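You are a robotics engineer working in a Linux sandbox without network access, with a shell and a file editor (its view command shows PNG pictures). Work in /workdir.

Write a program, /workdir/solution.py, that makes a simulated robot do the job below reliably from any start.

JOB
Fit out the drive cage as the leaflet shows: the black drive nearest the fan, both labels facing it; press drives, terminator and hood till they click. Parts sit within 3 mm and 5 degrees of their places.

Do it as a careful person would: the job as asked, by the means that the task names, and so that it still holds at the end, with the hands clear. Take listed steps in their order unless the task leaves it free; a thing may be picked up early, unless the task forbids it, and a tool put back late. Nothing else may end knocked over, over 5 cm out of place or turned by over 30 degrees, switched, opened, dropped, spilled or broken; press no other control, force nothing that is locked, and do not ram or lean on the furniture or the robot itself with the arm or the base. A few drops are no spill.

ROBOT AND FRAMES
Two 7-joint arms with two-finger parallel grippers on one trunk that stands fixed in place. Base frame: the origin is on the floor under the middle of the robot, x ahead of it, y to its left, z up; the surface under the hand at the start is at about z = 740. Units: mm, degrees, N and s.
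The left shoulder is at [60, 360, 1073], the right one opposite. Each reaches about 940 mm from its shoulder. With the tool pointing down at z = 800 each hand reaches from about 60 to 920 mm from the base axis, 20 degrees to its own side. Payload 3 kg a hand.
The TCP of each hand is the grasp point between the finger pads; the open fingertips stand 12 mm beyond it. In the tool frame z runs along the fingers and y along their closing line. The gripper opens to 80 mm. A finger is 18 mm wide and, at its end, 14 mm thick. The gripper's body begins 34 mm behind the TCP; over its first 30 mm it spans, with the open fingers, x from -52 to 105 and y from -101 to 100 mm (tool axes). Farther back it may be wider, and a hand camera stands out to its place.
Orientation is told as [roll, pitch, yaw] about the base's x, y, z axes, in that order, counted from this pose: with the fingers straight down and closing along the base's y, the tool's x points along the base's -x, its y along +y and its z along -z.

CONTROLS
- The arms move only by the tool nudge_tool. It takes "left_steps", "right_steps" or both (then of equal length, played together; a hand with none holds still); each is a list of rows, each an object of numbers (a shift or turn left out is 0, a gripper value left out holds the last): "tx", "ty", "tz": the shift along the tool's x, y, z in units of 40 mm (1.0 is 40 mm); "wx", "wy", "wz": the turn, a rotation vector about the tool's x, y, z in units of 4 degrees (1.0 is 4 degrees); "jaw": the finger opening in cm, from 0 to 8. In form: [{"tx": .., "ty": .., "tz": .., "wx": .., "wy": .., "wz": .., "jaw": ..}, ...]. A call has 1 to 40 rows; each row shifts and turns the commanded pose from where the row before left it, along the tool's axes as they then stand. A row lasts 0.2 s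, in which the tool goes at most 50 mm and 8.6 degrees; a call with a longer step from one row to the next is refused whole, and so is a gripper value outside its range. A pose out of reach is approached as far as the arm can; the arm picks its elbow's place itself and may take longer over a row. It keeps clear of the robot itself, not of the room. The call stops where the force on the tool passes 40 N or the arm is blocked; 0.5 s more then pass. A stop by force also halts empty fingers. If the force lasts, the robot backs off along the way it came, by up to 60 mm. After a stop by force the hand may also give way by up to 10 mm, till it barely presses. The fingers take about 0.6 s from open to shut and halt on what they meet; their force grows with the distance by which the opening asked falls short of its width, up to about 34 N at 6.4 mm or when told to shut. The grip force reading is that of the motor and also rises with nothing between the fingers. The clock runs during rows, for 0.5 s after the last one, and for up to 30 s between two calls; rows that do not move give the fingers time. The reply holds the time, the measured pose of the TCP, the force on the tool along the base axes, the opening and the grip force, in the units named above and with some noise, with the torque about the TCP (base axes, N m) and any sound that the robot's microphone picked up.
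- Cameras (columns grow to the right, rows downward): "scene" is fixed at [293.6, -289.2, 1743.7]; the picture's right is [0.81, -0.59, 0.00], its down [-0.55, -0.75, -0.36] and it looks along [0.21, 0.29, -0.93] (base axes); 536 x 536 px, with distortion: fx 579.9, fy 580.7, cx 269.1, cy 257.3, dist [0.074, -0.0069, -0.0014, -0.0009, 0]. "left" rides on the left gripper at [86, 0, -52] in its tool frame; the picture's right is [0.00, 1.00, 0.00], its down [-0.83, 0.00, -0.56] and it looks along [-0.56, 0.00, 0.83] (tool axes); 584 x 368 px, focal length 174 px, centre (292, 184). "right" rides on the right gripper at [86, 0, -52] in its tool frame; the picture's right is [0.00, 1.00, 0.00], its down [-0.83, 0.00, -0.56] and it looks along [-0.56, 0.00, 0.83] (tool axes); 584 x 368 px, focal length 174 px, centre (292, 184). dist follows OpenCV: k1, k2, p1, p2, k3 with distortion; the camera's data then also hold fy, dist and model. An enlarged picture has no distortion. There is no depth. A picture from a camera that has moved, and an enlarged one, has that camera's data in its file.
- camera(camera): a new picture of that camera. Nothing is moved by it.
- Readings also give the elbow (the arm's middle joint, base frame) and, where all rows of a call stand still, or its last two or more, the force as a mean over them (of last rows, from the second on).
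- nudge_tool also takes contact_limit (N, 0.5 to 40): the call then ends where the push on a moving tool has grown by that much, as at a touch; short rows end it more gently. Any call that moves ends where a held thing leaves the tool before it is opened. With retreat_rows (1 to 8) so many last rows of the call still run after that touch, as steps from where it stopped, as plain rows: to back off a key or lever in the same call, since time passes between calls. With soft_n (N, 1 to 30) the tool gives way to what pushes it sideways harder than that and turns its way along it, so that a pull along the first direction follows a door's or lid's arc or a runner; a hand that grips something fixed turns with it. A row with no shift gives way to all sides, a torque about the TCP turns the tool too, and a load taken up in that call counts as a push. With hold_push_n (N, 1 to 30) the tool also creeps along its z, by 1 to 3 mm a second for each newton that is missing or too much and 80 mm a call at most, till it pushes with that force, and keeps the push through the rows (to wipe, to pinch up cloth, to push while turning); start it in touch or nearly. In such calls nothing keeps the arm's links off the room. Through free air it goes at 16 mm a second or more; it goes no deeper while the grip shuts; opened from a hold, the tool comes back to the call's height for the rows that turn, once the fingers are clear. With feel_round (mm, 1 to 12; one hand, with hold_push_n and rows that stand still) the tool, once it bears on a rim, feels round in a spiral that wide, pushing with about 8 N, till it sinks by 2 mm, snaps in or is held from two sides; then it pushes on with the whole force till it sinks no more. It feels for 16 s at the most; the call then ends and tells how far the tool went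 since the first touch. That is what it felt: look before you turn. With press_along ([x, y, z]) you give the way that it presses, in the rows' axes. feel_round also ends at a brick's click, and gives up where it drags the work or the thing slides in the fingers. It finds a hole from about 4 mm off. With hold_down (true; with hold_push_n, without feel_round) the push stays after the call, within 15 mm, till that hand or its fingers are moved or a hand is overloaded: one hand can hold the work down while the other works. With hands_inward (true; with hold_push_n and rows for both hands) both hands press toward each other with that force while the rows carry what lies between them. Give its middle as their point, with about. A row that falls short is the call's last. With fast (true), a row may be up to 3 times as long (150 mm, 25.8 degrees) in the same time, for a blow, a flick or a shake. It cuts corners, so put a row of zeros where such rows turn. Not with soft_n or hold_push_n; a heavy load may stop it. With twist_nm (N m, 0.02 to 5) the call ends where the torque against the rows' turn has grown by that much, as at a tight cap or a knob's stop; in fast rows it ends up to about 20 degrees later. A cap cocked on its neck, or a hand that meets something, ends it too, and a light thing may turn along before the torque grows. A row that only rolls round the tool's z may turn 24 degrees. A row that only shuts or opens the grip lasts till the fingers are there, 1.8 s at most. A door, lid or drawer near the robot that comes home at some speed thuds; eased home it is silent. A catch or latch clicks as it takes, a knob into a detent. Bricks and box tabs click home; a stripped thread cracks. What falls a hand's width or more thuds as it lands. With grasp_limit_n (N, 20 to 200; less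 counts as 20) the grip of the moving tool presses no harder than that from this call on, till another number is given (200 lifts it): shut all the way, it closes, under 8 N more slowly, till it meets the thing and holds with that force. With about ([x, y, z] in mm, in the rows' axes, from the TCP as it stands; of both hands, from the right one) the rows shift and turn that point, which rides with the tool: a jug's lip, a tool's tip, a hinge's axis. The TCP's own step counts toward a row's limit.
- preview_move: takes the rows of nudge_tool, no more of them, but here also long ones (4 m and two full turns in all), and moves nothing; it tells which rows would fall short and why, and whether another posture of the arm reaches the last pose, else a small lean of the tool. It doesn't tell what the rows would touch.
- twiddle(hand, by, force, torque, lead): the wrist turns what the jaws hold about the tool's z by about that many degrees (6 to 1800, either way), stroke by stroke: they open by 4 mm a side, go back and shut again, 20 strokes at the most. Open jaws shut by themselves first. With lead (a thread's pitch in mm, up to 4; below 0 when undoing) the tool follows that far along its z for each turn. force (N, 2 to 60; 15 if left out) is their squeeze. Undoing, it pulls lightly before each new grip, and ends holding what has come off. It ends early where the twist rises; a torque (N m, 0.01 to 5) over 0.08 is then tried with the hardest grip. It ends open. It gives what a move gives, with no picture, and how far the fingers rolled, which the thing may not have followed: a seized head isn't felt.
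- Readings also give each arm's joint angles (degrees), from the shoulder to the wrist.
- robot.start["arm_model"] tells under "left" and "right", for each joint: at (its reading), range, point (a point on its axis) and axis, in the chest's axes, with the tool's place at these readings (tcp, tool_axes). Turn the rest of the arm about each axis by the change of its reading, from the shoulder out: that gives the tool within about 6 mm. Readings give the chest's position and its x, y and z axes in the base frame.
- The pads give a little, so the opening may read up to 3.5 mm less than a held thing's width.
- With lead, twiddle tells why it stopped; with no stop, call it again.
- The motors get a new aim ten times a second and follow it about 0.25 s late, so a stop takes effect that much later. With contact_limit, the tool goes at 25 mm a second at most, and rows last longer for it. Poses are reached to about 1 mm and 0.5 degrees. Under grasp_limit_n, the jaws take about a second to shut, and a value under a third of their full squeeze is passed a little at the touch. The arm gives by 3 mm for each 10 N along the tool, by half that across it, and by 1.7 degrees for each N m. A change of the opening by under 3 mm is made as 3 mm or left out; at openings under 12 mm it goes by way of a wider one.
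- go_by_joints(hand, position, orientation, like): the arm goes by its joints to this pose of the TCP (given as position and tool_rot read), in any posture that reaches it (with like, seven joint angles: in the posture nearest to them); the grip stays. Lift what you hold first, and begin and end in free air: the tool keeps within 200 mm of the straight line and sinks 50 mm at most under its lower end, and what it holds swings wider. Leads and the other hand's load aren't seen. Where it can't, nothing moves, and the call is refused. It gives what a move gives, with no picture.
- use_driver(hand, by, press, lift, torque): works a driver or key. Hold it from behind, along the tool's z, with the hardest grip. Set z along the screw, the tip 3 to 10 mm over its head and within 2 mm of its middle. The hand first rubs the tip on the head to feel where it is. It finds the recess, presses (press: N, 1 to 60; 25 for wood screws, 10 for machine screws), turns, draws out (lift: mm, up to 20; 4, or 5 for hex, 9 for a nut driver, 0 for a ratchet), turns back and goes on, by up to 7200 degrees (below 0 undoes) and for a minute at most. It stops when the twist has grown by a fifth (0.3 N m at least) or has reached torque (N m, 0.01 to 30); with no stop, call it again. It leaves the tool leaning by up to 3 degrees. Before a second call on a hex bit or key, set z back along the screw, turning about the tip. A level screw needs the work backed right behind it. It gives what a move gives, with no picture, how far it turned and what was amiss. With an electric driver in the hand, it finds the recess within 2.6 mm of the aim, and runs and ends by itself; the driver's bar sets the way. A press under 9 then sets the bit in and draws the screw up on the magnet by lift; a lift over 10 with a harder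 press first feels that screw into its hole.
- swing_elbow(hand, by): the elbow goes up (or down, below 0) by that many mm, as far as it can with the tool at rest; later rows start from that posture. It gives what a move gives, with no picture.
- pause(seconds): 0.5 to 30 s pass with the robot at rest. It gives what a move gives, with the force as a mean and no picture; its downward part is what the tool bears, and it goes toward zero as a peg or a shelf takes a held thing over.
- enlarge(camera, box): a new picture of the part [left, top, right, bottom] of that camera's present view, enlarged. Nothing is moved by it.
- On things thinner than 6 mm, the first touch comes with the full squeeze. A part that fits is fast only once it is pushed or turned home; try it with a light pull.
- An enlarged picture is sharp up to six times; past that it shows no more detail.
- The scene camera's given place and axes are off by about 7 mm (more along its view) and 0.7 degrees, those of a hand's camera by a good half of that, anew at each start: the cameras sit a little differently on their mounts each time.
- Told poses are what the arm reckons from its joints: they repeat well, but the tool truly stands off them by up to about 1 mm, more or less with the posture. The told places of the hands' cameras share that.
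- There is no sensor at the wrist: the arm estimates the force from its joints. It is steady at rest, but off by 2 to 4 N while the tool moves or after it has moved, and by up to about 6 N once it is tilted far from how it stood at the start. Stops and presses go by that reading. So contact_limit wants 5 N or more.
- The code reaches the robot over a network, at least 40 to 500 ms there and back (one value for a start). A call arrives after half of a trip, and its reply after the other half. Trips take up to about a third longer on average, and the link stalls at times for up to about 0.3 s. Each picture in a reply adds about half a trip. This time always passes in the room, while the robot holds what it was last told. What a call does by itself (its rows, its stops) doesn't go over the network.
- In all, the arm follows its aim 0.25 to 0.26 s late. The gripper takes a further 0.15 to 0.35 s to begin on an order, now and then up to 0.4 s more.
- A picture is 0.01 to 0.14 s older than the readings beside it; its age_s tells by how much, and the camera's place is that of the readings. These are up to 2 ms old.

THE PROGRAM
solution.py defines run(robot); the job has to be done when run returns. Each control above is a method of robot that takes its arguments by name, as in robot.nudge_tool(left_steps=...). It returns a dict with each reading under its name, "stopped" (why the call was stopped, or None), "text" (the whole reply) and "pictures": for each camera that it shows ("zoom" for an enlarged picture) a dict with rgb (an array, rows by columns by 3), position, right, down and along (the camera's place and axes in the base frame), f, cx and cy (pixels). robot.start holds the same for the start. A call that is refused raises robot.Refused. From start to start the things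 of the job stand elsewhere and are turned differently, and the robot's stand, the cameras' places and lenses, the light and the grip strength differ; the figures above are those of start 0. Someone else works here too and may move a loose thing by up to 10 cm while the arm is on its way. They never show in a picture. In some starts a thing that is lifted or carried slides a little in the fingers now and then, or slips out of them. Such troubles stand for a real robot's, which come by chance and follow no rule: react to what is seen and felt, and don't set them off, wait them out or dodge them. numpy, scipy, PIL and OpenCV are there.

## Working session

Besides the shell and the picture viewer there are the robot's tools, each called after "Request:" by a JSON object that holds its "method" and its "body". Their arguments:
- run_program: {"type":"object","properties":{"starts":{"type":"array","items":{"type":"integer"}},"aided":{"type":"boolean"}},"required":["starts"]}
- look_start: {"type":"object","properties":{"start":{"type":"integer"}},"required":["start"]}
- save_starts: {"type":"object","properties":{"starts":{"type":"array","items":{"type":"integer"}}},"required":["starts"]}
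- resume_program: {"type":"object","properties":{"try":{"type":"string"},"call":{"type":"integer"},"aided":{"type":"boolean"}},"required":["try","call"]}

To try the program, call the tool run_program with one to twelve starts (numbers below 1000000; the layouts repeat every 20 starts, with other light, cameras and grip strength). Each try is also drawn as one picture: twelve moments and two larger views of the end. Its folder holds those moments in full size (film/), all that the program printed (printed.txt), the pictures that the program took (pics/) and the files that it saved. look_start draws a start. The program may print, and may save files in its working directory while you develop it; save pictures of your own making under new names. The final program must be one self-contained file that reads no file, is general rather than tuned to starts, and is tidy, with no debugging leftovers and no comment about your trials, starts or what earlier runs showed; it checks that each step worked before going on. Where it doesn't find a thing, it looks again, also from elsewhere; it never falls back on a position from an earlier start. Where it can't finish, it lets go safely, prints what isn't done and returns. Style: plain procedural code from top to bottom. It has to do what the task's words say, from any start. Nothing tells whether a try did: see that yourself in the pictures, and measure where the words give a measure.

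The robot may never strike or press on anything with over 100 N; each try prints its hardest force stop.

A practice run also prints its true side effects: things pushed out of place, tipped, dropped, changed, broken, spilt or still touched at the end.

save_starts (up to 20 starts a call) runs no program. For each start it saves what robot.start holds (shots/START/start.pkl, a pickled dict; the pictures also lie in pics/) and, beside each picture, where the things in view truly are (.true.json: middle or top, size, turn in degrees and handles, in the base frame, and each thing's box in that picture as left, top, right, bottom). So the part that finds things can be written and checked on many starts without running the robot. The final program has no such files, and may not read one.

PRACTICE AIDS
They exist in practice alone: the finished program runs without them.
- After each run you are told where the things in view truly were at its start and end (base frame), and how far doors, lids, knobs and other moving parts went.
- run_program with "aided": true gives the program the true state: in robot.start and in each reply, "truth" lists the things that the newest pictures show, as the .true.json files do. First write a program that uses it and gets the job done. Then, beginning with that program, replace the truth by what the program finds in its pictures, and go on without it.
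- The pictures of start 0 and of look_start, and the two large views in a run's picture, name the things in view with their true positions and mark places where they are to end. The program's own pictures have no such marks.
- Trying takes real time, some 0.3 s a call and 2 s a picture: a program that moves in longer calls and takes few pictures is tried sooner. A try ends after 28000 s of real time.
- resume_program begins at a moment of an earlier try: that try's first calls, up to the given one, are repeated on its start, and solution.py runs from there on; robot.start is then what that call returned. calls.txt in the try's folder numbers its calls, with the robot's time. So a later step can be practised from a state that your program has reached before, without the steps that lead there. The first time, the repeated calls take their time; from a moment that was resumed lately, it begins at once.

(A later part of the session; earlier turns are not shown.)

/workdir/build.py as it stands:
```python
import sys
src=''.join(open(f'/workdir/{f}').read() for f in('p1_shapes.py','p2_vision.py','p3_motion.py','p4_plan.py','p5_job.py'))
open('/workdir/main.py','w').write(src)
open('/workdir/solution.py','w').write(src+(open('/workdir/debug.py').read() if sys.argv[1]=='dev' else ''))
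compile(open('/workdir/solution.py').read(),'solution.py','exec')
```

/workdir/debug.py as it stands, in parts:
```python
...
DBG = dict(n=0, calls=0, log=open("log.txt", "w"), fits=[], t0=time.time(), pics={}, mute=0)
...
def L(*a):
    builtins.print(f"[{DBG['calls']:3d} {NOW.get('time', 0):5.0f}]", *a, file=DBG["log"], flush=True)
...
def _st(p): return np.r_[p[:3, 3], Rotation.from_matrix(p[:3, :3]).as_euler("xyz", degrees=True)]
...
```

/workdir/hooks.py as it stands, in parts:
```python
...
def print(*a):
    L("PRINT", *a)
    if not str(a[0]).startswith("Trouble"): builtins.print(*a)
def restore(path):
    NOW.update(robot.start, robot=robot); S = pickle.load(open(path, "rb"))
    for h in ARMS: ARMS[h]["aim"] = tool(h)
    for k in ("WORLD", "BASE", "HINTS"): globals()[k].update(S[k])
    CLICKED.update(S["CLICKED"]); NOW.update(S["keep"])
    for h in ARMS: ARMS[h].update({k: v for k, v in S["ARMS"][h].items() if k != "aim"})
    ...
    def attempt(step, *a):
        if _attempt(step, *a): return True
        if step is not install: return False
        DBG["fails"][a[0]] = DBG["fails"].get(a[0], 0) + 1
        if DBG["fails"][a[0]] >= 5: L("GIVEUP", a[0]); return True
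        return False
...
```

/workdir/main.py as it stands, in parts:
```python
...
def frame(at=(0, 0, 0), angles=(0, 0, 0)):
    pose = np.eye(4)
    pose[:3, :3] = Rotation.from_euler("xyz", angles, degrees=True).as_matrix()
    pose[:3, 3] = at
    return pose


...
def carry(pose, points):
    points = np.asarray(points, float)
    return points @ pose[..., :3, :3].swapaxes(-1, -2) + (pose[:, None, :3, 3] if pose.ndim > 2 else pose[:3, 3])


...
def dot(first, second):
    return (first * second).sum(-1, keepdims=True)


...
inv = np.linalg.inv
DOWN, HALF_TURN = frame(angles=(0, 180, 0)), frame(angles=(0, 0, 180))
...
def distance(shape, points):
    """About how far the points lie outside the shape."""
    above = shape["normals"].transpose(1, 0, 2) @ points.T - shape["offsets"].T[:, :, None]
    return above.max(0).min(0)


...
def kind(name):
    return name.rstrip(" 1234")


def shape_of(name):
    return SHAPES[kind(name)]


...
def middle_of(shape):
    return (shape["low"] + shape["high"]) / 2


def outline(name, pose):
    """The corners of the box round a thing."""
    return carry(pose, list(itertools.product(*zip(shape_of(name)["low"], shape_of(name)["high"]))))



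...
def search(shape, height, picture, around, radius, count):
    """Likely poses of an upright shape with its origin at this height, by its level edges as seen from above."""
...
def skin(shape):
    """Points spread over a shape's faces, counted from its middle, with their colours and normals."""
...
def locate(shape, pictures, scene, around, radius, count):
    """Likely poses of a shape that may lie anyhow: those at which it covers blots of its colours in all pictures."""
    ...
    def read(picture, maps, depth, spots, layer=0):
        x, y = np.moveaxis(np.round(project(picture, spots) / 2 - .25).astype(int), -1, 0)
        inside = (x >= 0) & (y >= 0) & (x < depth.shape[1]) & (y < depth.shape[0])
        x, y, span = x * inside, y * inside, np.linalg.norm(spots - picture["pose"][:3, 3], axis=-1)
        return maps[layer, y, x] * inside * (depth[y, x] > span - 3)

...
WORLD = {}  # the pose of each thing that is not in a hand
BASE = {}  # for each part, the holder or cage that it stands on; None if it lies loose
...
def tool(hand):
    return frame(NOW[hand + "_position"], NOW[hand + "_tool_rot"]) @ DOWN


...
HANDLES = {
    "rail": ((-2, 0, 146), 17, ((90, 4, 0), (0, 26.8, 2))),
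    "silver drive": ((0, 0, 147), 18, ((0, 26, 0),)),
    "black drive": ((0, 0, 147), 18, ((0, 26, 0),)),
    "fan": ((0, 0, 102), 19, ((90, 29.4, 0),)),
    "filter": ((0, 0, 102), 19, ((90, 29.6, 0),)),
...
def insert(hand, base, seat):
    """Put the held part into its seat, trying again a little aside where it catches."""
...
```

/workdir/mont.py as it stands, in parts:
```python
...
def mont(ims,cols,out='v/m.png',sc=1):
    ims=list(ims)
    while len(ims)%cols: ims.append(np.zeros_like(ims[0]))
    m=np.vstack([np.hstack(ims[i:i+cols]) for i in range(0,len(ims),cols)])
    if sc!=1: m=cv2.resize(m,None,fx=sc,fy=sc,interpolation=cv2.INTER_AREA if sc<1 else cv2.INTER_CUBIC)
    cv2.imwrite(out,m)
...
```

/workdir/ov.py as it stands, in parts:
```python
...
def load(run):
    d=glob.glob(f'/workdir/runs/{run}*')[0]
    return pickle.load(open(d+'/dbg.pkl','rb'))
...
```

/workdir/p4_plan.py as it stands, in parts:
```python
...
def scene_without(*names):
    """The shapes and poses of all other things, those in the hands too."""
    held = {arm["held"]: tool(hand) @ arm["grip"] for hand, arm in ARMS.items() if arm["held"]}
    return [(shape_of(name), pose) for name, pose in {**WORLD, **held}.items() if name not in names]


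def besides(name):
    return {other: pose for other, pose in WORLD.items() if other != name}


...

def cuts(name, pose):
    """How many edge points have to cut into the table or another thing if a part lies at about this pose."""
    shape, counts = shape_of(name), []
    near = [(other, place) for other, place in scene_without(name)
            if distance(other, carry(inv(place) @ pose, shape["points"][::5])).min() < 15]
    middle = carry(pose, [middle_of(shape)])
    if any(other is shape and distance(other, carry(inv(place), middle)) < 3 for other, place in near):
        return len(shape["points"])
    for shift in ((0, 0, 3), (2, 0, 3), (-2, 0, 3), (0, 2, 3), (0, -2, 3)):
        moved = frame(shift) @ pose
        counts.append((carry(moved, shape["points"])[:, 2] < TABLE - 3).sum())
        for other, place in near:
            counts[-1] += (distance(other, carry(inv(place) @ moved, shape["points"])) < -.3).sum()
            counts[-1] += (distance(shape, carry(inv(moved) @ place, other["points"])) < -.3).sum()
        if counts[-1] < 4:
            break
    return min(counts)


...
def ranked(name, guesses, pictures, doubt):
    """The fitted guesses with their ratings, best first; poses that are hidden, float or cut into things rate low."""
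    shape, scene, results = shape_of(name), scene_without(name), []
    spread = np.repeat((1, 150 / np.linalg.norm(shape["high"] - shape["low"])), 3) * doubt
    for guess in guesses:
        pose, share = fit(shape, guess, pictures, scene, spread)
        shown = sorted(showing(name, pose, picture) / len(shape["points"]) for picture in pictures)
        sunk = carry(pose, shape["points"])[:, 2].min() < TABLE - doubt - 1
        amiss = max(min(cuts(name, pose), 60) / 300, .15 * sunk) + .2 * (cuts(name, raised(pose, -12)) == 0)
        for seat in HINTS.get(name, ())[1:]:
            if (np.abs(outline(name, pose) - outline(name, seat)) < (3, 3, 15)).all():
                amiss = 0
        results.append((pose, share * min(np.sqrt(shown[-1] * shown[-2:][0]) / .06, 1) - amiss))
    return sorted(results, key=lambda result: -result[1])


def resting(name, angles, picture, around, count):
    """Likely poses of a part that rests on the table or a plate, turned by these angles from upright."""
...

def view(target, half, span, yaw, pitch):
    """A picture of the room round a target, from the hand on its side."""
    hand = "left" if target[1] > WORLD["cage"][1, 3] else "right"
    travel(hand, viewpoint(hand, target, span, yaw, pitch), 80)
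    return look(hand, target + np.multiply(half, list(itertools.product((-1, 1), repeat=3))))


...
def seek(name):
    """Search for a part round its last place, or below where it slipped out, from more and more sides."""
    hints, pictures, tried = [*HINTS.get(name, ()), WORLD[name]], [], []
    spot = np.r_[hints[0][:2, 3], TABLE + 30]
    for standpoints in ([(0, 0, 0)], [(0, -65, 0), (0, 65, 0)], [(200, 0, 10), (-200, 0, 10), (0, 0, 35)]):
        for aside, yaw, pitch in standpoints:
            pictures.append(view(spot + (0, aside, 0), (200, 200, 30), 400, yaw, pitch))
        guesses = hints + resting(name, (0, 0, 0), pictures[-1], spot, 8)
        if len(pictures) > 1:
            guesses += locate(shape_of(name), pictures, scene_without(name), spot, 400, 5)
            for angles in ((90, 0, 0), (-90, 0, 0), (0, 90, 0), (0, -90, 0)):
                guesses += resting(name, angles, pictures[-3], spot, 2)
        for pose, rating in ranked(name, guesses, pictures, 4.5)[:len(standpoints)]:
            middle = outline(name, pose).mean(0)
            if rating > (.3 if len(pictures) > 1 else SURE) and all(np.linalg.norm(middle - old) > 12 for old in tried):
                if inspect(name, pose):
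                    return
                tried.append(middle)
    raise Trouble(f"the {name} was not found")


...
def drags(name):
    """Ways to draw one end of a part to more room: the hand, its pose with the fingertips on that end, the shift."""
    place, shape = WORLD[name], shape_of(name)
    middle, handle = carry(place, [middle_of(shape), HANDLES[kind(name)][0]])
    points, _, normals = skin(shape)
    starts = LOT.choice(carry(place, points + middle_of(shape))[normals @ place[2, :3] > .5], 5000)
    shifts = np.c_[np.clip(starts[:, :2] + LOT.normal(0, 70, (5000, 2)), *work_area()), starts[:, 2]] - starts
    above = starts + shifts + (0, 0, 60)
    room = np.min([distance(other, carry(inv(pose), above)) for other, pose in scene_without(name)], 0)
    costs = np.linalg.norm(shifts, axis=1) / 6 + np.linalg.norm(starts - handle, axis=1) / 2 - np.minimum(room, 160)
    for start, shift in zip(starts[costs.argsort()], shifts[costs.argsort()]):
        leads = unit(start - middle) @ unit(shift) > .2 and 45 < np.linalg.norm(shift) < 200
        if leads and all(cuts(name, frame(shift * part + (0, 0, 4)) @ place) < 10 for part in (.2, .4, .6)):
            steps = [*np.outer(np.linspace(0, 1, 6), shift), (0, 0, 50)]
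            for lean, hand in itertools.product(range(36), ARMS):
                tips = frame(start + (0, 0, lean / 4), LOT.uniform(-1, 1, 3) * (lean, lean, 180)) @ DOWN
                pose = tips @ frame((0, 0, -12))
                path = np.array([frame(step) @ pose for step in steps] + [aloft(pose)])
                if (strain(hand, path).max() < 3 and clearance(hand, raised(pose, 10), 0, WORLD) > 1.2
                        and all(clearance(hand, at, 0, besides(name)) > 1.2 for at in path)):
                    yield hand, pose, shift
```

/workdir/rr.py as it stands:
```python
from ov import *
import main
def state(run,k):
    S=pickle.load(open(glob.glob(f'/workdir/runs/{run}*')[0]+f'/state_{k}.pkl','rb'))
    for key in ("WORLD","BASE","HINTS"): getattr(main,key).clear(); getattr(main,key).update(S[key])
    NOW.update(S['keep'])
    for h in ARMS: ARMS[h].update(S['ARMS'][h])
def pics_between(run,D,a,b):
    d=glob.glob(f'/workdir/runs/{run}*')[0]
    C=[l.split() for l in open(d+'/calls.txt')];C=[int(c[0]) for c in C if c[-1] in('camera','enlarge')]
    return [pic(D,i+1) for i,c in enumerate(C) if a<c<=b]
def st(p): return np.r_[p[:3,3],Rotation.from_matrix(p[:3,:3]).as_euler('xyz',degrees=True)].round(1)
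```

View /workdir/v/m.png

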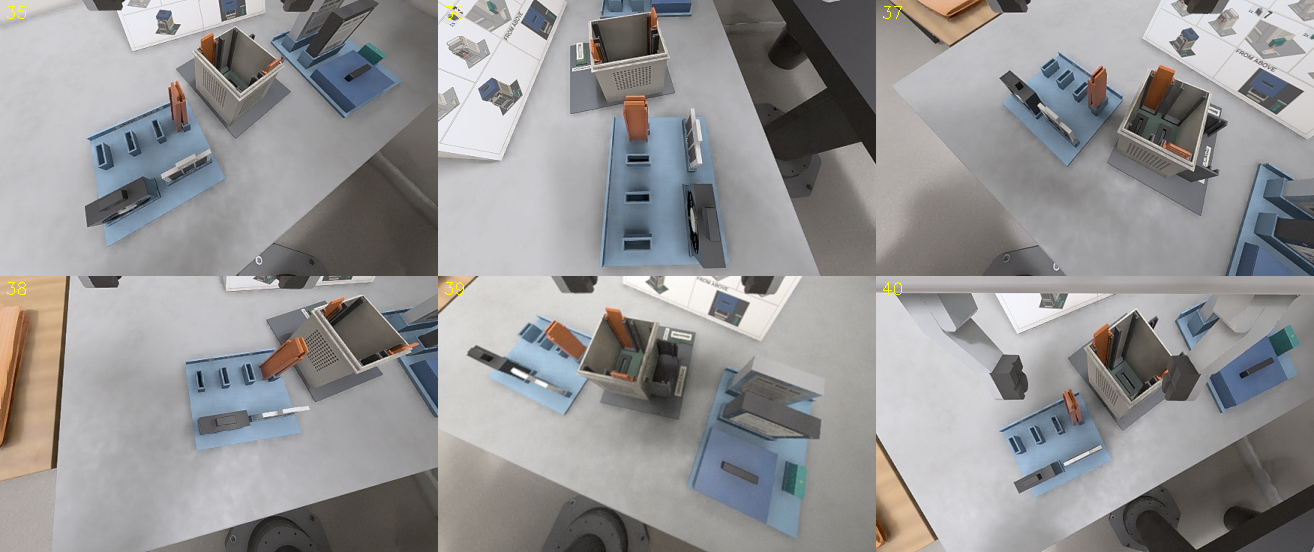

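```bash
cd /workdir && cat > ed2.py <<'E'
def sub(f,old,new):
    s=open(f).read(); assert s.count(old)==1,(f,old,s.count(old)); open(f,'w').write(s.replace(old,new))
E
python3 - <<'E'
from ed2 import sub
sub('p4_plan.py','''def cuts(name, pose):
''','''def twins(name):
    return [other for other in besides(name) if kind(other) == kind(name)]


def doubles(name, pose):
    """Whether a part at this pose would fill the place of another one like it."""
    middle = carry(pose, [middle_of(shape_of(name))])
    return any(distance(shape_of(name), carry(inv(WORLD[twin]), middle)) < 3 for twin in twins(name))


def cuts(name, pose):
''')
sub('p4_plan.py','''    near = [(other, place) for other, place in scene_without(name)
            if distance(other, carry(inv(place) @ pose, shape["points"][::5])).min() < 15]
    middle = carry(pose, [middle_of(shape)])
    if any(other is shape and distance(other, carry(inv(place), middle)) < 3 for other, place in near):
        return len(shape["points"])
''','''    if doubles(name, pose):
        return len(shape["points"])
    near = [(other, place) for other, place in scene_without(name)
            if distance(other, carry(inv(place) @ pose, shape["points"][::5])).min() < 15]
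''')
sub('p4_plan.py','''        results.append((pose, share * min(np.sqrt(shown[-1] * shown[-2:][0]) / .06, 1) - amiss))
''','''        results.append((pose, share * min(np.sqrt(shown[-1] * shown[-2:][0]) / .06, 1) - amiss - doubles(name, pose)))
''')
sub('p4_plan.py','''def view(target, half, span, yaw, pitch):
''','''def leaning_on_twins(name):
    """Poses of a part that leans on a like one in its pocket, where its colour alone does not give it away."""
    return [WORLD[twin] @ frame((side * 15, 0, 0), (0, -4 * side, 0)) @ turn for twin in twins(name)
            if BASE[twin] != "cage" for side in (-1, 1) for turn in (np.eye(4), HALF_TURN)]


def view(target, half, span, yaw, pitch):
''')
sub('p4_plan.py','''        guesses = hints + resting(name, (0, 0, 0), pictures[-1], spot, 8)
''','''        guesses = hints + leaning_on_twins(name) + resting(name, (0, 0, 0), pictures[-1], spot, 8)
''')
E
python3 build.py dev; OMP_NUM_THREADS=1 python3 - <<'E'
import sys,time,re; sys.path.insert(0,'/workdir')
from rr import *
np.set_printoptions(suppress=True,linewidth=200,precision=2)
for s in (300,301,303,304,305,306,307,309,310,311):
    run=f'059_start{s}'; L=open(f'runs/{run}/log.txt').read().split('\n')
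    i=next(i for i,l in enumerate(L) if re.search(r'PRINT Trouble: the rail \d slipped',l)); n=re.search(r'rail \d',L[i])[0]
    num=lambda l:int(l[1:4]); k=num(L[i]); a=num(next(l for l in L[i:] if '] seek rail' in l)) if any('] seek rail' in l for l in L[i:]) else None
    if a is None: continue
    ends=[num(l) for l in L[i:] if 'ranked ->' in l]
    D=load(run); state(run,k); P=pics_between(run,D,a,ends[2] if len(ends)>2 else ends[-1])
    T=[t['centre'] for p in P for t in D['pics'][p['n']]['truth'] if t['name']=='guide rail' and t['tilt']>2][:1]
    out=[]
    for m in (1,3):
        R=ranked(n,leaning_on_twins(n),P[:m],4.5)
        out+=[(round(float(r),2),outline(n,p).mean(0).round().tolist()) for p,r in R[:1]]
    print(s,n,T,out)
E
```

```text
300 rail 3 [] [(-0.05, [598.0, 102.0, 822.0]), (-0.62, [598.0, 112.0, 823.0])]
301 rail 2 [] [(-0.65, [701.0, 163.0, 823.0]), (-0.58, [701.0, 163.0, 823.0])]
303 rail 1 [[689.0, 270.0, 823.0]] [(-0.05, [708.0, 327.0, 822.0]), (0.14, [705.0, 275.0, 825.0])]
304 rail 3 [[579.0, 139.0, 774.0]] [(0.28, [586.0, 64.0, 821.0]), (-0.58, [589.0, 61.0, 822.0])]
305 rail 2 [[760.0, -140.0, 889.0]] [(0.61, [748.0, 67.0, 818.0]), (-0.01, [749.0, 125.0, 822.0])]
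306 rail 3 [[697.0, 31.0, 748.0]] [(-0.44, [566.0, 164.0, 819.0]), (-0.64, [565.0, 163.0, 821.0])]
307 rail 1 [[700.0, 251.0, 744.0]] [(0.31, [604.0, 261.0, 823.0]), (0.21, [608.0, 164.0, 819.0])]
309 rail 1 [] [(0.54, [598.0, 313.0, 817.0]), (0.21, [599.0, 216.0, 822.0])]
310 rail 1 [[629.0, 80.0, 889.0]] [(0.59, [644.0, 320.0, 818.0]), (0.23, [646.0, 322.0, 819.0])]
311 rail 3 [[644.0, 74.0, 823.0]] [(0.57, [643.0, 75.0, 824.0]), (0.56, [644.0, 74.0, 822.0])]
```

```bash
cd /workdir && python3 - <<'E'
from ed2 import sub
sub('p4_plan.py','''        guesses = hints + leaning_on_twins(name) + resting(name, (0, 0, 0), pictures[-1], spot, 8)
''','''        guesses = hints + resting(name, (0, 0, 0), pictures[-1], spot, 8)
''')
sub('p4_plan.py','''            guesses += locate(shape_of(name), pictures, scene_without(name), spot, 400, 5)
''','''            guesses += leaning_on_twins(name) + locate(shape_of(name), pictures, scene_without(name), spot, 400, 5)
''')
E
python3 build.py dev; for s in 304 306 307 301; do echo == $s; grep -A400 "PRINT Trouble: the filter slipped" runs/059_start$s/log.txt | sed '/GIVEUP/q' | grep "seek ->\|next_leg\|drag ->\|!!\|push\|does not go" | sed 's/array//g; s/  */ /g' | cut -c1-170 | head -14; done
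```

```text
== 304
[298 632] seek -> err [ 1.03 1.41 -0.23] tilt 64/64 at [579. -15. 771.] zrow [0.16 0.88 0.44]
[298 632] next_leg -> no way
[304 687] nudge left 35 push6 F [11.4, 2.9, 12.5] w 0.0 z 755.5 
[305 689] drag -> err [-108.1 -27.81 18.77] tilt 64/91 at [466. -42. 771.] zrow [0.16 0.88 0.44]
[324 747] seek -> err [ 0.2 1.31 -0.06] tilt 92/91 at [574. -13. 752.] zrow [-0.03 -1. -0.03]
[324 747] next_leg -> no way
[330 801] nudge left 24 push6 F [8.3, -1.0, 6.4] w 0.0 z 754.0 
[331 803] drag -> err [-61.01 10.69 0.94] tilt 92/91 at [496. -11. 752.] zrow [-0.03 -1. -0.03]
[343 825] seek -> err [0.34 1.99 0.96] tilt 91/91 at [557. -20. 752.] zrow [-0.02 -1. -0.03]
[343 825] next_leg -> no way
[352 884] nudge right 17 push6 F [-1.5, -0.2, 1.0] w 0.0 z 767.2 !!stopped in row 9 (right hand): the force on the tool passed its limit at 40 N (the readings are from af
[353 886] drag -> err [-7.52 3.8 0.96] tilt 91/91 at [540. -15. 752.] zrow [-0.02 -1. -0.03]
[371 919] seek -> err [0.32 1.54 1.11] tilt 91/91 at [548. -17. 752.] zrow [-0.02 -1. -0.02]
[371 919] next_leg -> no way
== 306
[284 686] seek -> err [-1.05 -0.1 0.59] tilt 104/104 at [589. 90. 759.] zrow [ 0.21 0.95 -0.24]
[284 686] next_leg -> no way
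[290 739] nudge left 20 push6 F [2.9, -1.8, 3.0] w 6.1 z 777.3 !!stopped in row 9 (left hand): the force on the tool passed its limit at 40 N (the readings are from after
[291 741] drag -> err [13.95 2.05 0.59] tilt 104/108 at [614. 91. 759.] zrow [ 0.21 0.95 -0.24]
[318 815] seek -> err [-0.44 -0.33 0.39] tilt 108/108 at [600. 89. 758.] zrow [-0. -0.95 -0.31]
[318 815] next_leg -> no way
[325 870] nudge left 18 push6 F [-0.3, 0.2, 6.9] w 0.0 z 760.8 
[326 873] drag -> err [38.02 13.75 -0.61] tilt 108/90 at [658. 105. 758.] zrow [-0. -0.95 -0.31]
[342 902] seek -> err [-0.82 0.22 -0.18] tilt 89/90 at [619. 91. 759.] zrow [-0.41 0.91 0.01]
[342 902] next_leg -> no way
[349 956] nudge left 15 push6 F [1.9, -0.7, 0.9] w 0.0 z 758.4 !!stopped in row 15 (left hand): the force on the tool passed its limit at 40 N (the readings are from afte
[350 958] drag -> err [30.66 1.44 15.82] tilt 89/90 at [666. 91. 759.] zrow [-0.41 0.91 0.01]
[377 1033] seek -> err [-0.97 0.09 0.05] tilt 90/90 at [634. 90. 743.] zrow [-0.01 -1. 0.01]
[377 1033] next_leg -> no way
== 307
[370 799] seek -> err [-1.23 -1.22 0.03] tilt 84/84 at [551. 87. 749.] zrow [ 0.02 -0.99 0.11]
[370 799] next_leg -> no way
[379 860] nudge right 15 push6 F [16.3, 1.7, 14.7] w 0.0 z 756.8 
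[381 864] drag -> err [-26.27 -15.42 -2.97] tilt 84/92 at [520. 79. 749.] zrow [ 0.02 -0.99 0.11]
[393 892] seek -> err [-0.88 -0.25 0.42] tilt 92/92 at [545. 94. 752.] zrow [ 0.01 1. -0.04]
[393 892] next_leg -> no way
[402 949] nudge right 19 push6 F [0.8, -0.7, -0.2] w 0.0 z 770.3 !!stopped in row 7 (right hand): the force on the tool passed its limit at 40 N (the readings are from af
[403 951] drag -> err [-3.71 8.24 3.42] tilt 92/84 at [532. 94. 752.] zrow [ 0.01 1. -0.04]
[415 977] seek -> err [-1.15 -0.23 0.39] tilt 84/84 at [535. 86. 749.] zrow [ 0.02 -0.99 0.11]
[415 977] next_leg -> no way
[421 1027] nudge left 15 push6 F [3.4, -3.4, 5.4] w 0.0 z 759.6 
[422 1029] drag -> err [-16.44 6.8 0.39] tilt 84/88 at [488. 90. 749.] zrow [ 0.02 -0.99 0.11]
[431 1046] seek -> err [-0.94 -0.84 0.19] tilt 81/82 at [503. 82. 750.] zrow [-0. -0.99 0.15]
[431 1046] next_leg -> no way
== 301
[503 1130] seek -> err [ 0.21 -0.7 0.57] tilt 94/94 at [551. -3. 748.] zrow [-0.05 -1. -0.06]
[503 1130] next_leg -> ('', 'left', 'cost', 6.1, 'w', 30, 'skew', ([ 0., -0., 0.]), 'lean', [5, 1], 'to', None, ([723.25, 407.58, 743. , -90. , 0. , -28.06]), 'tool on pa
[538 1241] seek -> err [-0.47 0.25 0.04] tilt 90/90 at [747. 455. 743.] zrow [ 0.01 -1. 0. ]
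[538 1241] next_leg -> ('', 'left', 'cost', 6.0, 'w', 30, 'skew', ([0., 0., 0.]), 'lean', [2, 2], 'to', None, ([657.83, 518.59, 743. , -90. , 0. , 167.48]), 'tool on part
[571 1345] seek -> err [-0.71 -0.15 -0.06] tilt 89/90 at [647. 467. 743.] zrow [-0. -1. 0.01]
[571 1345] next_leg -> ('', 'left', 'cost', 6.1, 'w', 30, 'skew', ([0., 0., 0.]), 'lean', [2, 3], 'to', None, ([771.46, 516.61, 743. , -90. , 0. , 153.88]), 'tool on part
[607 1444] seek -> err [ 0.05 -0.33 0.28] tilt 89/90 at [749. 471. 743.] zrow [-0. -1. 0.01]
[607 1444] next_leg -> ('', 'left', 'cost', 16.6, 'w', 30, 'skew', ([0., 0., 0.]), 'lean', [24, 65], 'to', None, ([563.91, 482.03, 740. , 0. , 0. , 172.11]), 'tool on par
[640 1548] seek -> err [-0.27 -0.16 -0.04] tilt 0/0 at [566. 480. 791.] zrow [ 0. -0.01 1. ]
[640 1548] next_leg -> ('', 'left', 'cost', 0.0, 'w', 30, 'skew', ([0., 0., 0.]), 'lean', [0, 0], 'to', 'cage', ([ 0. , -86.8, 44.7, 0. , 0. , 0. ]), 'tool on part', ([ 0
[692 1682] TROUBLE in insert the filter does not go home
[692 1682] TROUBLE in install the filter does not go home
[692 1682] PRINT Trouble: the filter does not go home.
[715 1742] seek -> err [-0. 0.21 -0.05] tilt 89/90 at [558. 425. 743.] zrow [-0. -1. 0.01]
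```

```bash
cd /workdir && OMP_NUM_THREADS=1 python3 - <<'E'
import sys; sys.path.insert(0,'/workdir')
from rr import *
ims=[]
for s,ks in((304,(298,324,371)),(306,(284,318,377)),(307,(370,393,431))):
    run=f'059_start{s}';D=load(run)
    for k in ks:
        P=pics_between(run,D,k-14,k)
        im=gam(P[-3]['rgb'][::-1,::-1,::-1].copy()); im=cv2.resize(im,(438,276),interpolation=cv2.INTER_AREA); cv2.putText(im,f'{s} {k}',(5,18),0,.55,(0,255,255),1); ims.append(im)
mont(ims,3)
E
```

```text
(no output)
```

View /workdir/v/m.png

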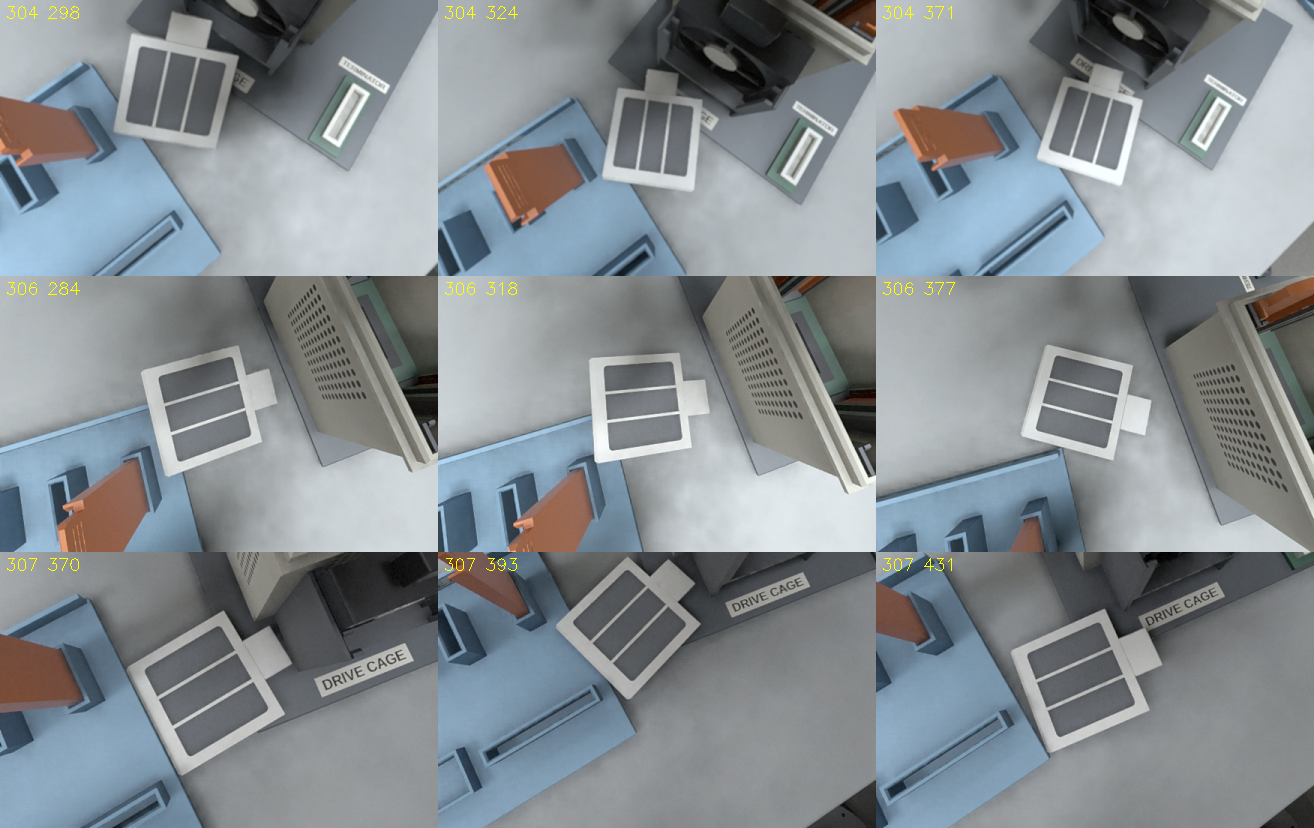

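```bash
cd /workdir && cat >> hooks.py <<'E'
def drag_test(name, times):
    global drags
    _drags = drags
    def drags(n):
        for hand, pose, shift in _drags(n):
            L("DRAG", hand, "tips on part", carry(inv(WORLD[n]) @ pose, (0, 0, 12)), "shift", shift, "tool", _st(pose @ DOWN)[3:]); DBG["was"] = WORLD[n]; yield hand, pose, shift
    for _ in range(times):
        attempt(drag, name); L("END tool", tool("left")[:3, 3], tool("right")[:3, 3]); attempt(seek, name)
        L("MOVED", outline(name, WORLD[name]).mean(0) - outline(name, DBG["was"]).mean(0), "handle", carry(WORLD[name] - DBG["was"], HANDLES[kind(name)][0]))
E
cat > RESUME <<'E'
restore("/workdir/runs/059_start307/state_370.pkl")
drag_test("filter", 3)
E
python3 build.py dev; OMP_NUM_THREADS=1 python3 - <<'E'
import sys,time; sys.path.insert(0,'/workdir')
from rr import *
np.set_printoptions(suppress=True,linewidth=200,precision=0)
for s,ks in((304,(298,324,371)),(306,(284,318,377)),(307,(370,393,431))):
    for k in ks:
        state(f'059_start{s}',k); t=time.time()
        print(s,k,[(h[0],carry(inv(WORLD['filter'])@p,(0,0,12)),inv(WORLD['filter'])[:3,:3]@sh) for h,p,sh in itertools.islice(drags('filter'),2)],round(time.time()-t))
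E
```

```text
304 298 [('l', array([37.,  8., 80.]), array([ 45., -15.,  14.])), ('l', array([36.,  6., 79.]), array([ 41., -17.,  19.]))] 3
304 324 [('l', array([-2., -3., 44.]), array([ 65.,  -0., -56.])), ('l', array([15., -2., 32.]), array([ 63.,   0., -63.]))] 7
304 371 [('l', array([36., -3., 39.]), array([ 47.,   0., -47.])), ('l', array([36., -4., 38.]), array([ 47.,   0., -47.]))] 3
306 284 [('l', array([23., 10., 65.]), array([ 59., -23., -37.])), ('l', array([14.,  5., 57.]), array([ 73., -18.,  -7.]))] 2
306 318 [('l', array([-18.,  -3.,  47.]), array([-51.,   8., -24.])), ('l', array([-33.,  -3.,  49.]), array([-37.,   9., -27.]))] 4
306 377 [('l', array([-9., -3., 37.]), array([  6.,  -0., -48.])), ('l', array([-9., -9., 37.]), array([  6.,  -0., -48.]))] 0
307 370 [('r', array([ 21., -10.,  71.]), array([63.,  1., -2.])), ('r', array([30., -8., 72.]), array([54.,  1., -2.]))] 1
307 393 [('l', array([-22.,  10.,  64.]), array([-55.,  -0., -28.])), ('l', array([-22.,   8.,  64.]), array([-57.,  -0., -21.]))] 1
307 431 [('r', array([ -4., -11., 101.]), array([19., 11., 73.])), ('r', array([ 8., -7., 79.]), array([14.,  8., 56.]))] 1
```

Request:
{"method": "resume_program", "body": {"try": "059_start307", "call": 370, "aided": true}}

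```text
start 307: the program ran to its end; ended at 1048 s after 79 calls; force stops 2, the hardest at 40 N; side effects: none; picture: runs/060_start307/film.png
truly, at the start (base frame, mm): drive cage middle [580.0, -42.0, 812.0], turned -99.0 degrees; guide rail middle [608.0, 318.0, 823.0], turned 90.0 degrees; guide rail middle [608.0, 266.0, 823.0], turned 90.0 degrees; guide rail middle [608.0, 214.0, 823.0], turned -90.0 degrees; guide rail middle [608.0, 162.0, 823.0], turned -90.0 degrees; fan cassette middle [481.0, 262.0, 801.0], turned 102.0 degrees; dust filter middle [520.0, 188.0, 801.0], turned -90.0 degrees; silver disk drive middle [664.0, -272.0, 828.0], turned -85.0 degrees; black disk drive middle [604.0, -277.0, 828.0], turned -85.0 degrees; terminator middle [549.0, -384.0, 771.0], turned -85.0 degrees; cage hood middle [458.0, -262.0, 775.0], turned 175.0 degrees; drive holder middle [582.0, -309.0, 765.0], turned -85.0 degrees; rail holder middle [570.0, 240.0, 762.0], turned -90.0 degrees
truly, at the end (base frame, mm): drive cage middle [580.0, -42.0, 812.0], turned -99.0 degrees; guide rail middle [599.0, 33.0, 833.0], turned 81.0 degrees; guide rail middle [633.0, -77.0, 833.0], turned -98.0 degrees; guide rail middle [648.0, 25.0, 833.0], turned 81.0 degrees; guide rail middle [599.0, 168.0, 823.0], turned -90.0 degrees; fan cassette middle [549.0, -11.0, 836.0], turned -99.0 degrees; dust filter middle [551.0, 87.0, 749.0], turned -177.0 degrees; silver disk drive middle [664.0, -272.0, 828.0], turned -85.0 degrees; black disk drive middle [604.0, -277.0, 828.0], turned -85.0 degrees; terminator middle [549.0, -384.0, 771.0], turned -85.0 degrees; cage hood middle [458.0, -262.0, 775.0], turned 175.0 degrees; rail holder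 middle [560.0, 245.0, 762.0], turned -90.0 degrees; drive cage leaflet middle [920.0, -82.0, 873.0], turned -93.0 degrees; drive holder middle [582.0, -309.0, 765.0], turned -85.0 degrees
real s 1284 pics 17 clicks 0
```

```bash
cd /workdir && grep -v "fit#\|ranked\|inspect" runs/060_start307/log.txt | sed 's/array//g; s/  */ /g' | cut -c1-330; sed -n '371,382p' runs/060_start307/calls.txt | tr '\n' ';'
```

```text
[ 0 799] drag filter
[ 0 799] DRAG right tips on part [37.99 -9.46 77.54] shift [-45.95 2.09 0. ] tool [-20.23 13.78 101.64]
[ 8 828] nudge right 11 6 F [-0.4, 0.1, -1.8] w 0.0 z 767.1 TOUCH 
[ 9 830] nudge right 14 push6 F [0.2, -2.0, -1.8] w 0.0 z 765.2 !!stopped in row 4 (right hand): the force on the tool passed its limit at 40 N (the readings are from after the stop); the commanded pose is now the measured one 
[ 10 832] drag -> err [-5.19 0.11 0.03] tilt 84/84 at [552. 87. 749.] zrow [ 0.02 -0.99 0.11]
[ 10 832] END tool [ 447.4 639.6 1151.1] [508.9 63.3 811.2]
[ 10 832] seek filter
[ 22 858] seek -> err [-0.76 -0.07 -0.05] tilt 84/84 at [556. 87. 749.] zrow [ 0.01 -0.99 0.11]
[ 22 858] MOVED [ 5.46 0.15 -0.09] handle [ 4.18 0.14 -0.2 ]
[ 22 858] drag filter
[ 22 858] DRAG right tips on part [37.81 -8.72 70.92] shift [-50.99 -4.26 0. ] tool [-20.77 22.48 82.17]
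[ 30 896] nudge right 11 6 F [-0.3, -0.5, 0.4] w 0.0 z 768.5 TOUCH 
[ 31 898] nudge right 15 push6 F [-0.2, -0.7, -1.0] w 0.0 z 763.0 !!stopped in row 7 (right hand): the force on the tool passed its limit at 40 N (the readings are from after the stop); the commanded pose is now the measured one 
[ 32 900] drag -> err [-13.94 -6.24 0.95] tilt 84/84 at [543. 83. 749.] zrow [ 0.01 -0.99 0.11]
[ 32 900] END tool [ 448.3 640.2 1150.2] [502.3 69.3 807.8]
[ 32 900] seek filter
[ 44 929] seek -> err [-0.87 -1.03 1. ] tilt 85/84 at [556. 88. 749.] zrow [-0.02 1. 0.09]
[ 44 929] MOVED [-0.11 1.04 0.05] handle [ 1.86 0.96 -0.76]
[ 44 929] drag filter
[ 44 929] DRAG right tips on part [-39.31 8.97 71.59] shift [-50.19 -21.98 0. ] tool [ -6.31 -18.09 -6.4 ]
[ 52 965] nudge right 11 6 F [-0.8, 0.4, -1.2] w 0.0 z 766.9 TOUCH 
[ 53 969] nudge right 16 push6 F [10.8, 1.2, 10.5] w 0.4 z 755.8 
[ 55 971] drag -> err [-32.85 -24.23 0. ] tilt 85/84 at [518. 63. 749.] zrow [-0.02 1. 0.09]
[ 55 971] END tool [ 447.6 639.5 1152. ] [476.3 43.6 800.9]
[ 55 971] seek filter
[ 79 1047] seek -> err [-1.28 -0.54 0.1 ] tilt 84/84 at [550. 86. 749.] zrow [ 0.02 -0.99 0.1 ]
[ 79 1047] MOVED [-6.4 -1.51 0.1 ] handle [-4.42 -1.37 0.72]
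[ 79 1047] end real 1284 clicks 0 MB 230
[ 79 1047] PRINT real s 1284 pics 17 clicks 0
371 806.7 s nudge_tool;372 807.6 s go_by_joints;373 812.7 s nudge_tool;374 814.0 s go_by_joints;375 814.8 s nudge_tool;376 823.4 s nudge_tool;377 825.2 s nudge_tool;378 828.1 s nudge_tool;379 829.5 s nudge_tool;380 831.5 s nudge_tool;381 833.4 s nudge_tool;382 838.4 s nudge_tool;
```

```bash
cd /workdir && cp p4_plan.py p4_before_drag.txt && python3 - <<'E'
from ed2 import sub
sub('p4_plan.py','''    points, _, normals = skin(shape)
''','''    points, _, normals = skin(shape)
    points = .6 * points + .4 * normals * dot(points, normals)  # well inside each face, so that the part does not tip
''')
E
sed -i 's/"filter", 3/"filter", 2/' RESUME; python3 build.py dev
```

```text
(no output)
```

Request:
{"method": "resume_program", "body": {"try": "059_start307", "call": 370, "aided": true}}

```text
start 307: the program ran to its end; ended at 964 s after 58 calls; force stops 0; side effects: none; picture: runs/061_start307/film.png
truly, at the start (base frame, mm): drive cage middle [580.0, -42.0, 812.0], turned -99.0 degrees; guide rail middle [608.0, 318.0, 823.0], turned 90.0 degrees; guide rail middle [608.0, 266.0, 823.0], turned 90.0 degrees; guide rail middle [608.0, 214.0, 823.0], turned -90.0 degrees; guide rail middle [608.0, 162.0, 823.0], turned -90.0 degrees; fan cassette middle [481.0, 262.0, 801.0], turned 102.0 degrees; dust filter middle [520.0, 188.0, 801.0], turned -90.0 degrees; silver disk drive middle [664.0, -272.0, 828.0], turned -85.0 degrees; black disk drive middle [604.0, -277.0, 828.0], turned -85.0 degrees; terminator middle [549.0, -384.0, 771.0], turned -85.0 degrees; cage hood middle [458.0, -262.0, 775.0], turned 175.0 degrees; drive holder middle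 [582.0, -309.0, 765.0], turned -85.0 degrees; rail holder middle [570.0, 240.0, 762.0], turned -90.0 degrees
truly, at the end (base frame, mm): drive cage middle [580.0, -42.0, 812.0], turned -99.0 degrees; guide rail middle [599.0, 33.0, 833.0], turned 81.0 degrees; guide rail middle [633.0, -77.0, 833.0], turned -98.0 degrees; guide rail middle [648.0, 25.0, 833.0], turned 81.0 degrees; guide rail middle [598.0, 166.0, 823.0], turned -90.0 degrees; fan cassette middle [549.0, -11.0, 836.0], turned -99.0 degrees; dust filter middle [513.0, 85.0, 749.0], turned 174.0 degrees; silver disk drive middle [664.0, -272.0, 828.0], turned -85.0 degrees; black disk drive middle [604.0, -277.0, 828.0], turned -85.0 degrees; terminator middle [549.0, -384.0, 771.0], turned -85.0 degrees; cage hood middle [458.0, -262.0, 775.0], turned 175.0 degrees; rail holder middle [560.0, 244.0, 762.0], turned -90.0 degrees; drive holder middle [582.0, -309.0, 765.0], turned -85.0 degrees
real s 215 pics 10 clicks 0
```

```bash
cd /workdir && grep "DRAG\|nudge\|MOVED\|END" runs/061_start307/log.txt | sed 's/array//g; s/  */ /g' | cut -c1-200
```

```text
[ 0 799] DRAG right tips on part [ 22.85 -10.2 67.29] shift [-57.99 2.09 0. ] tool [ -9.24 -27.25 -3.78]
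[ 8 826] nudge right 11 6 F [0.3, 1.0, -0.5] w 0.0 z 769.4 TOUCH 
[ 9 830] nudge right 17 push6 F [10.3, 1.0, 10.1] w 0.0 z 756.9 
[ 10 832] END tool [ 447.7 639.6 1151.2] [477.4 71. 795.2]
[ 22 859] MOVED [-18.82 -0.93 -0.04] handle [-22.06 -0.78 0.57]
[ 22 859] DRAG right tips on part [-10.26 6.47 60.78] shift [-54.02 4.87 0. ] tool [ 9.26 12.3 167.09]
[ 30 895] nudge right 11 6 F [0.1, -0.9, 0.0] w 0.0 z 767.6 TOUCH 
[ 31 898] nudge right 16 push6 F [2.5, -2.2, 6.0] w 0.0 z 759.6 
[ 32 900] END tool [ 448.1 640.2 1150.2] [467. 83.1 802. ]
[ 58 964] MOVED [-19.71 -1.49 0.69] handle [-22.03 -1.18 1.66]
```

```bash
cd /workdir && python3 - <<'E'
from ed2 import sub
sub('p4_plan.py','''    points = .6 * points + .4 * normals * dot(points, normals)  # well inside each face, so that the part does not tip
''','''    points = points - np.clip(.4 * (points - normals * dot(points, normals)), -15, 15)  # on its rim, a part would tip
''')
E
mv RESUME RESUME.old; ls DROPS ONLY 2>/dev/null; python3 build.py final; awk 'length>120' solution.py | wc -l; grep -c "open(\|pickle\|DBG\|truth" solution.py; diff bak_c13a/solution.py solution.py | grep -c '^[<>]'; OMP_NUM_THREADS=1 python3 - <<'E'
import sys,time; sys.path.insert(0,'/workdir')
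from rr import *
np.set_printoptions(suppress=True,linewidth=200,precision=0)
for run,k,n in(('052_start261',30,'terminator'),('059_start306',377,'filter')):
    state(run,k)
    print([(h[0],carry(inv(WORLD[n])@p,(0,0,12)),sh) for h,p,sh in itertools.islice(drags(n),2)])
E
mkdir -p bak_c13b && cp p?_*.py solution.py bak_c13b/
```

```text
0
0
60
[('r', array([-15.,  -9.,  20.]), array([-1., 85.,  0.])), ('r', array([-15.,  -2.,  22.]), array([50., 89.,  0.]))]
[('l', array([-2., -4., 50.]), array([38., 24.,  0.])), ('l', array([ -2., -10.,  53.]), array([ 41., -21.,   0.]))]
```

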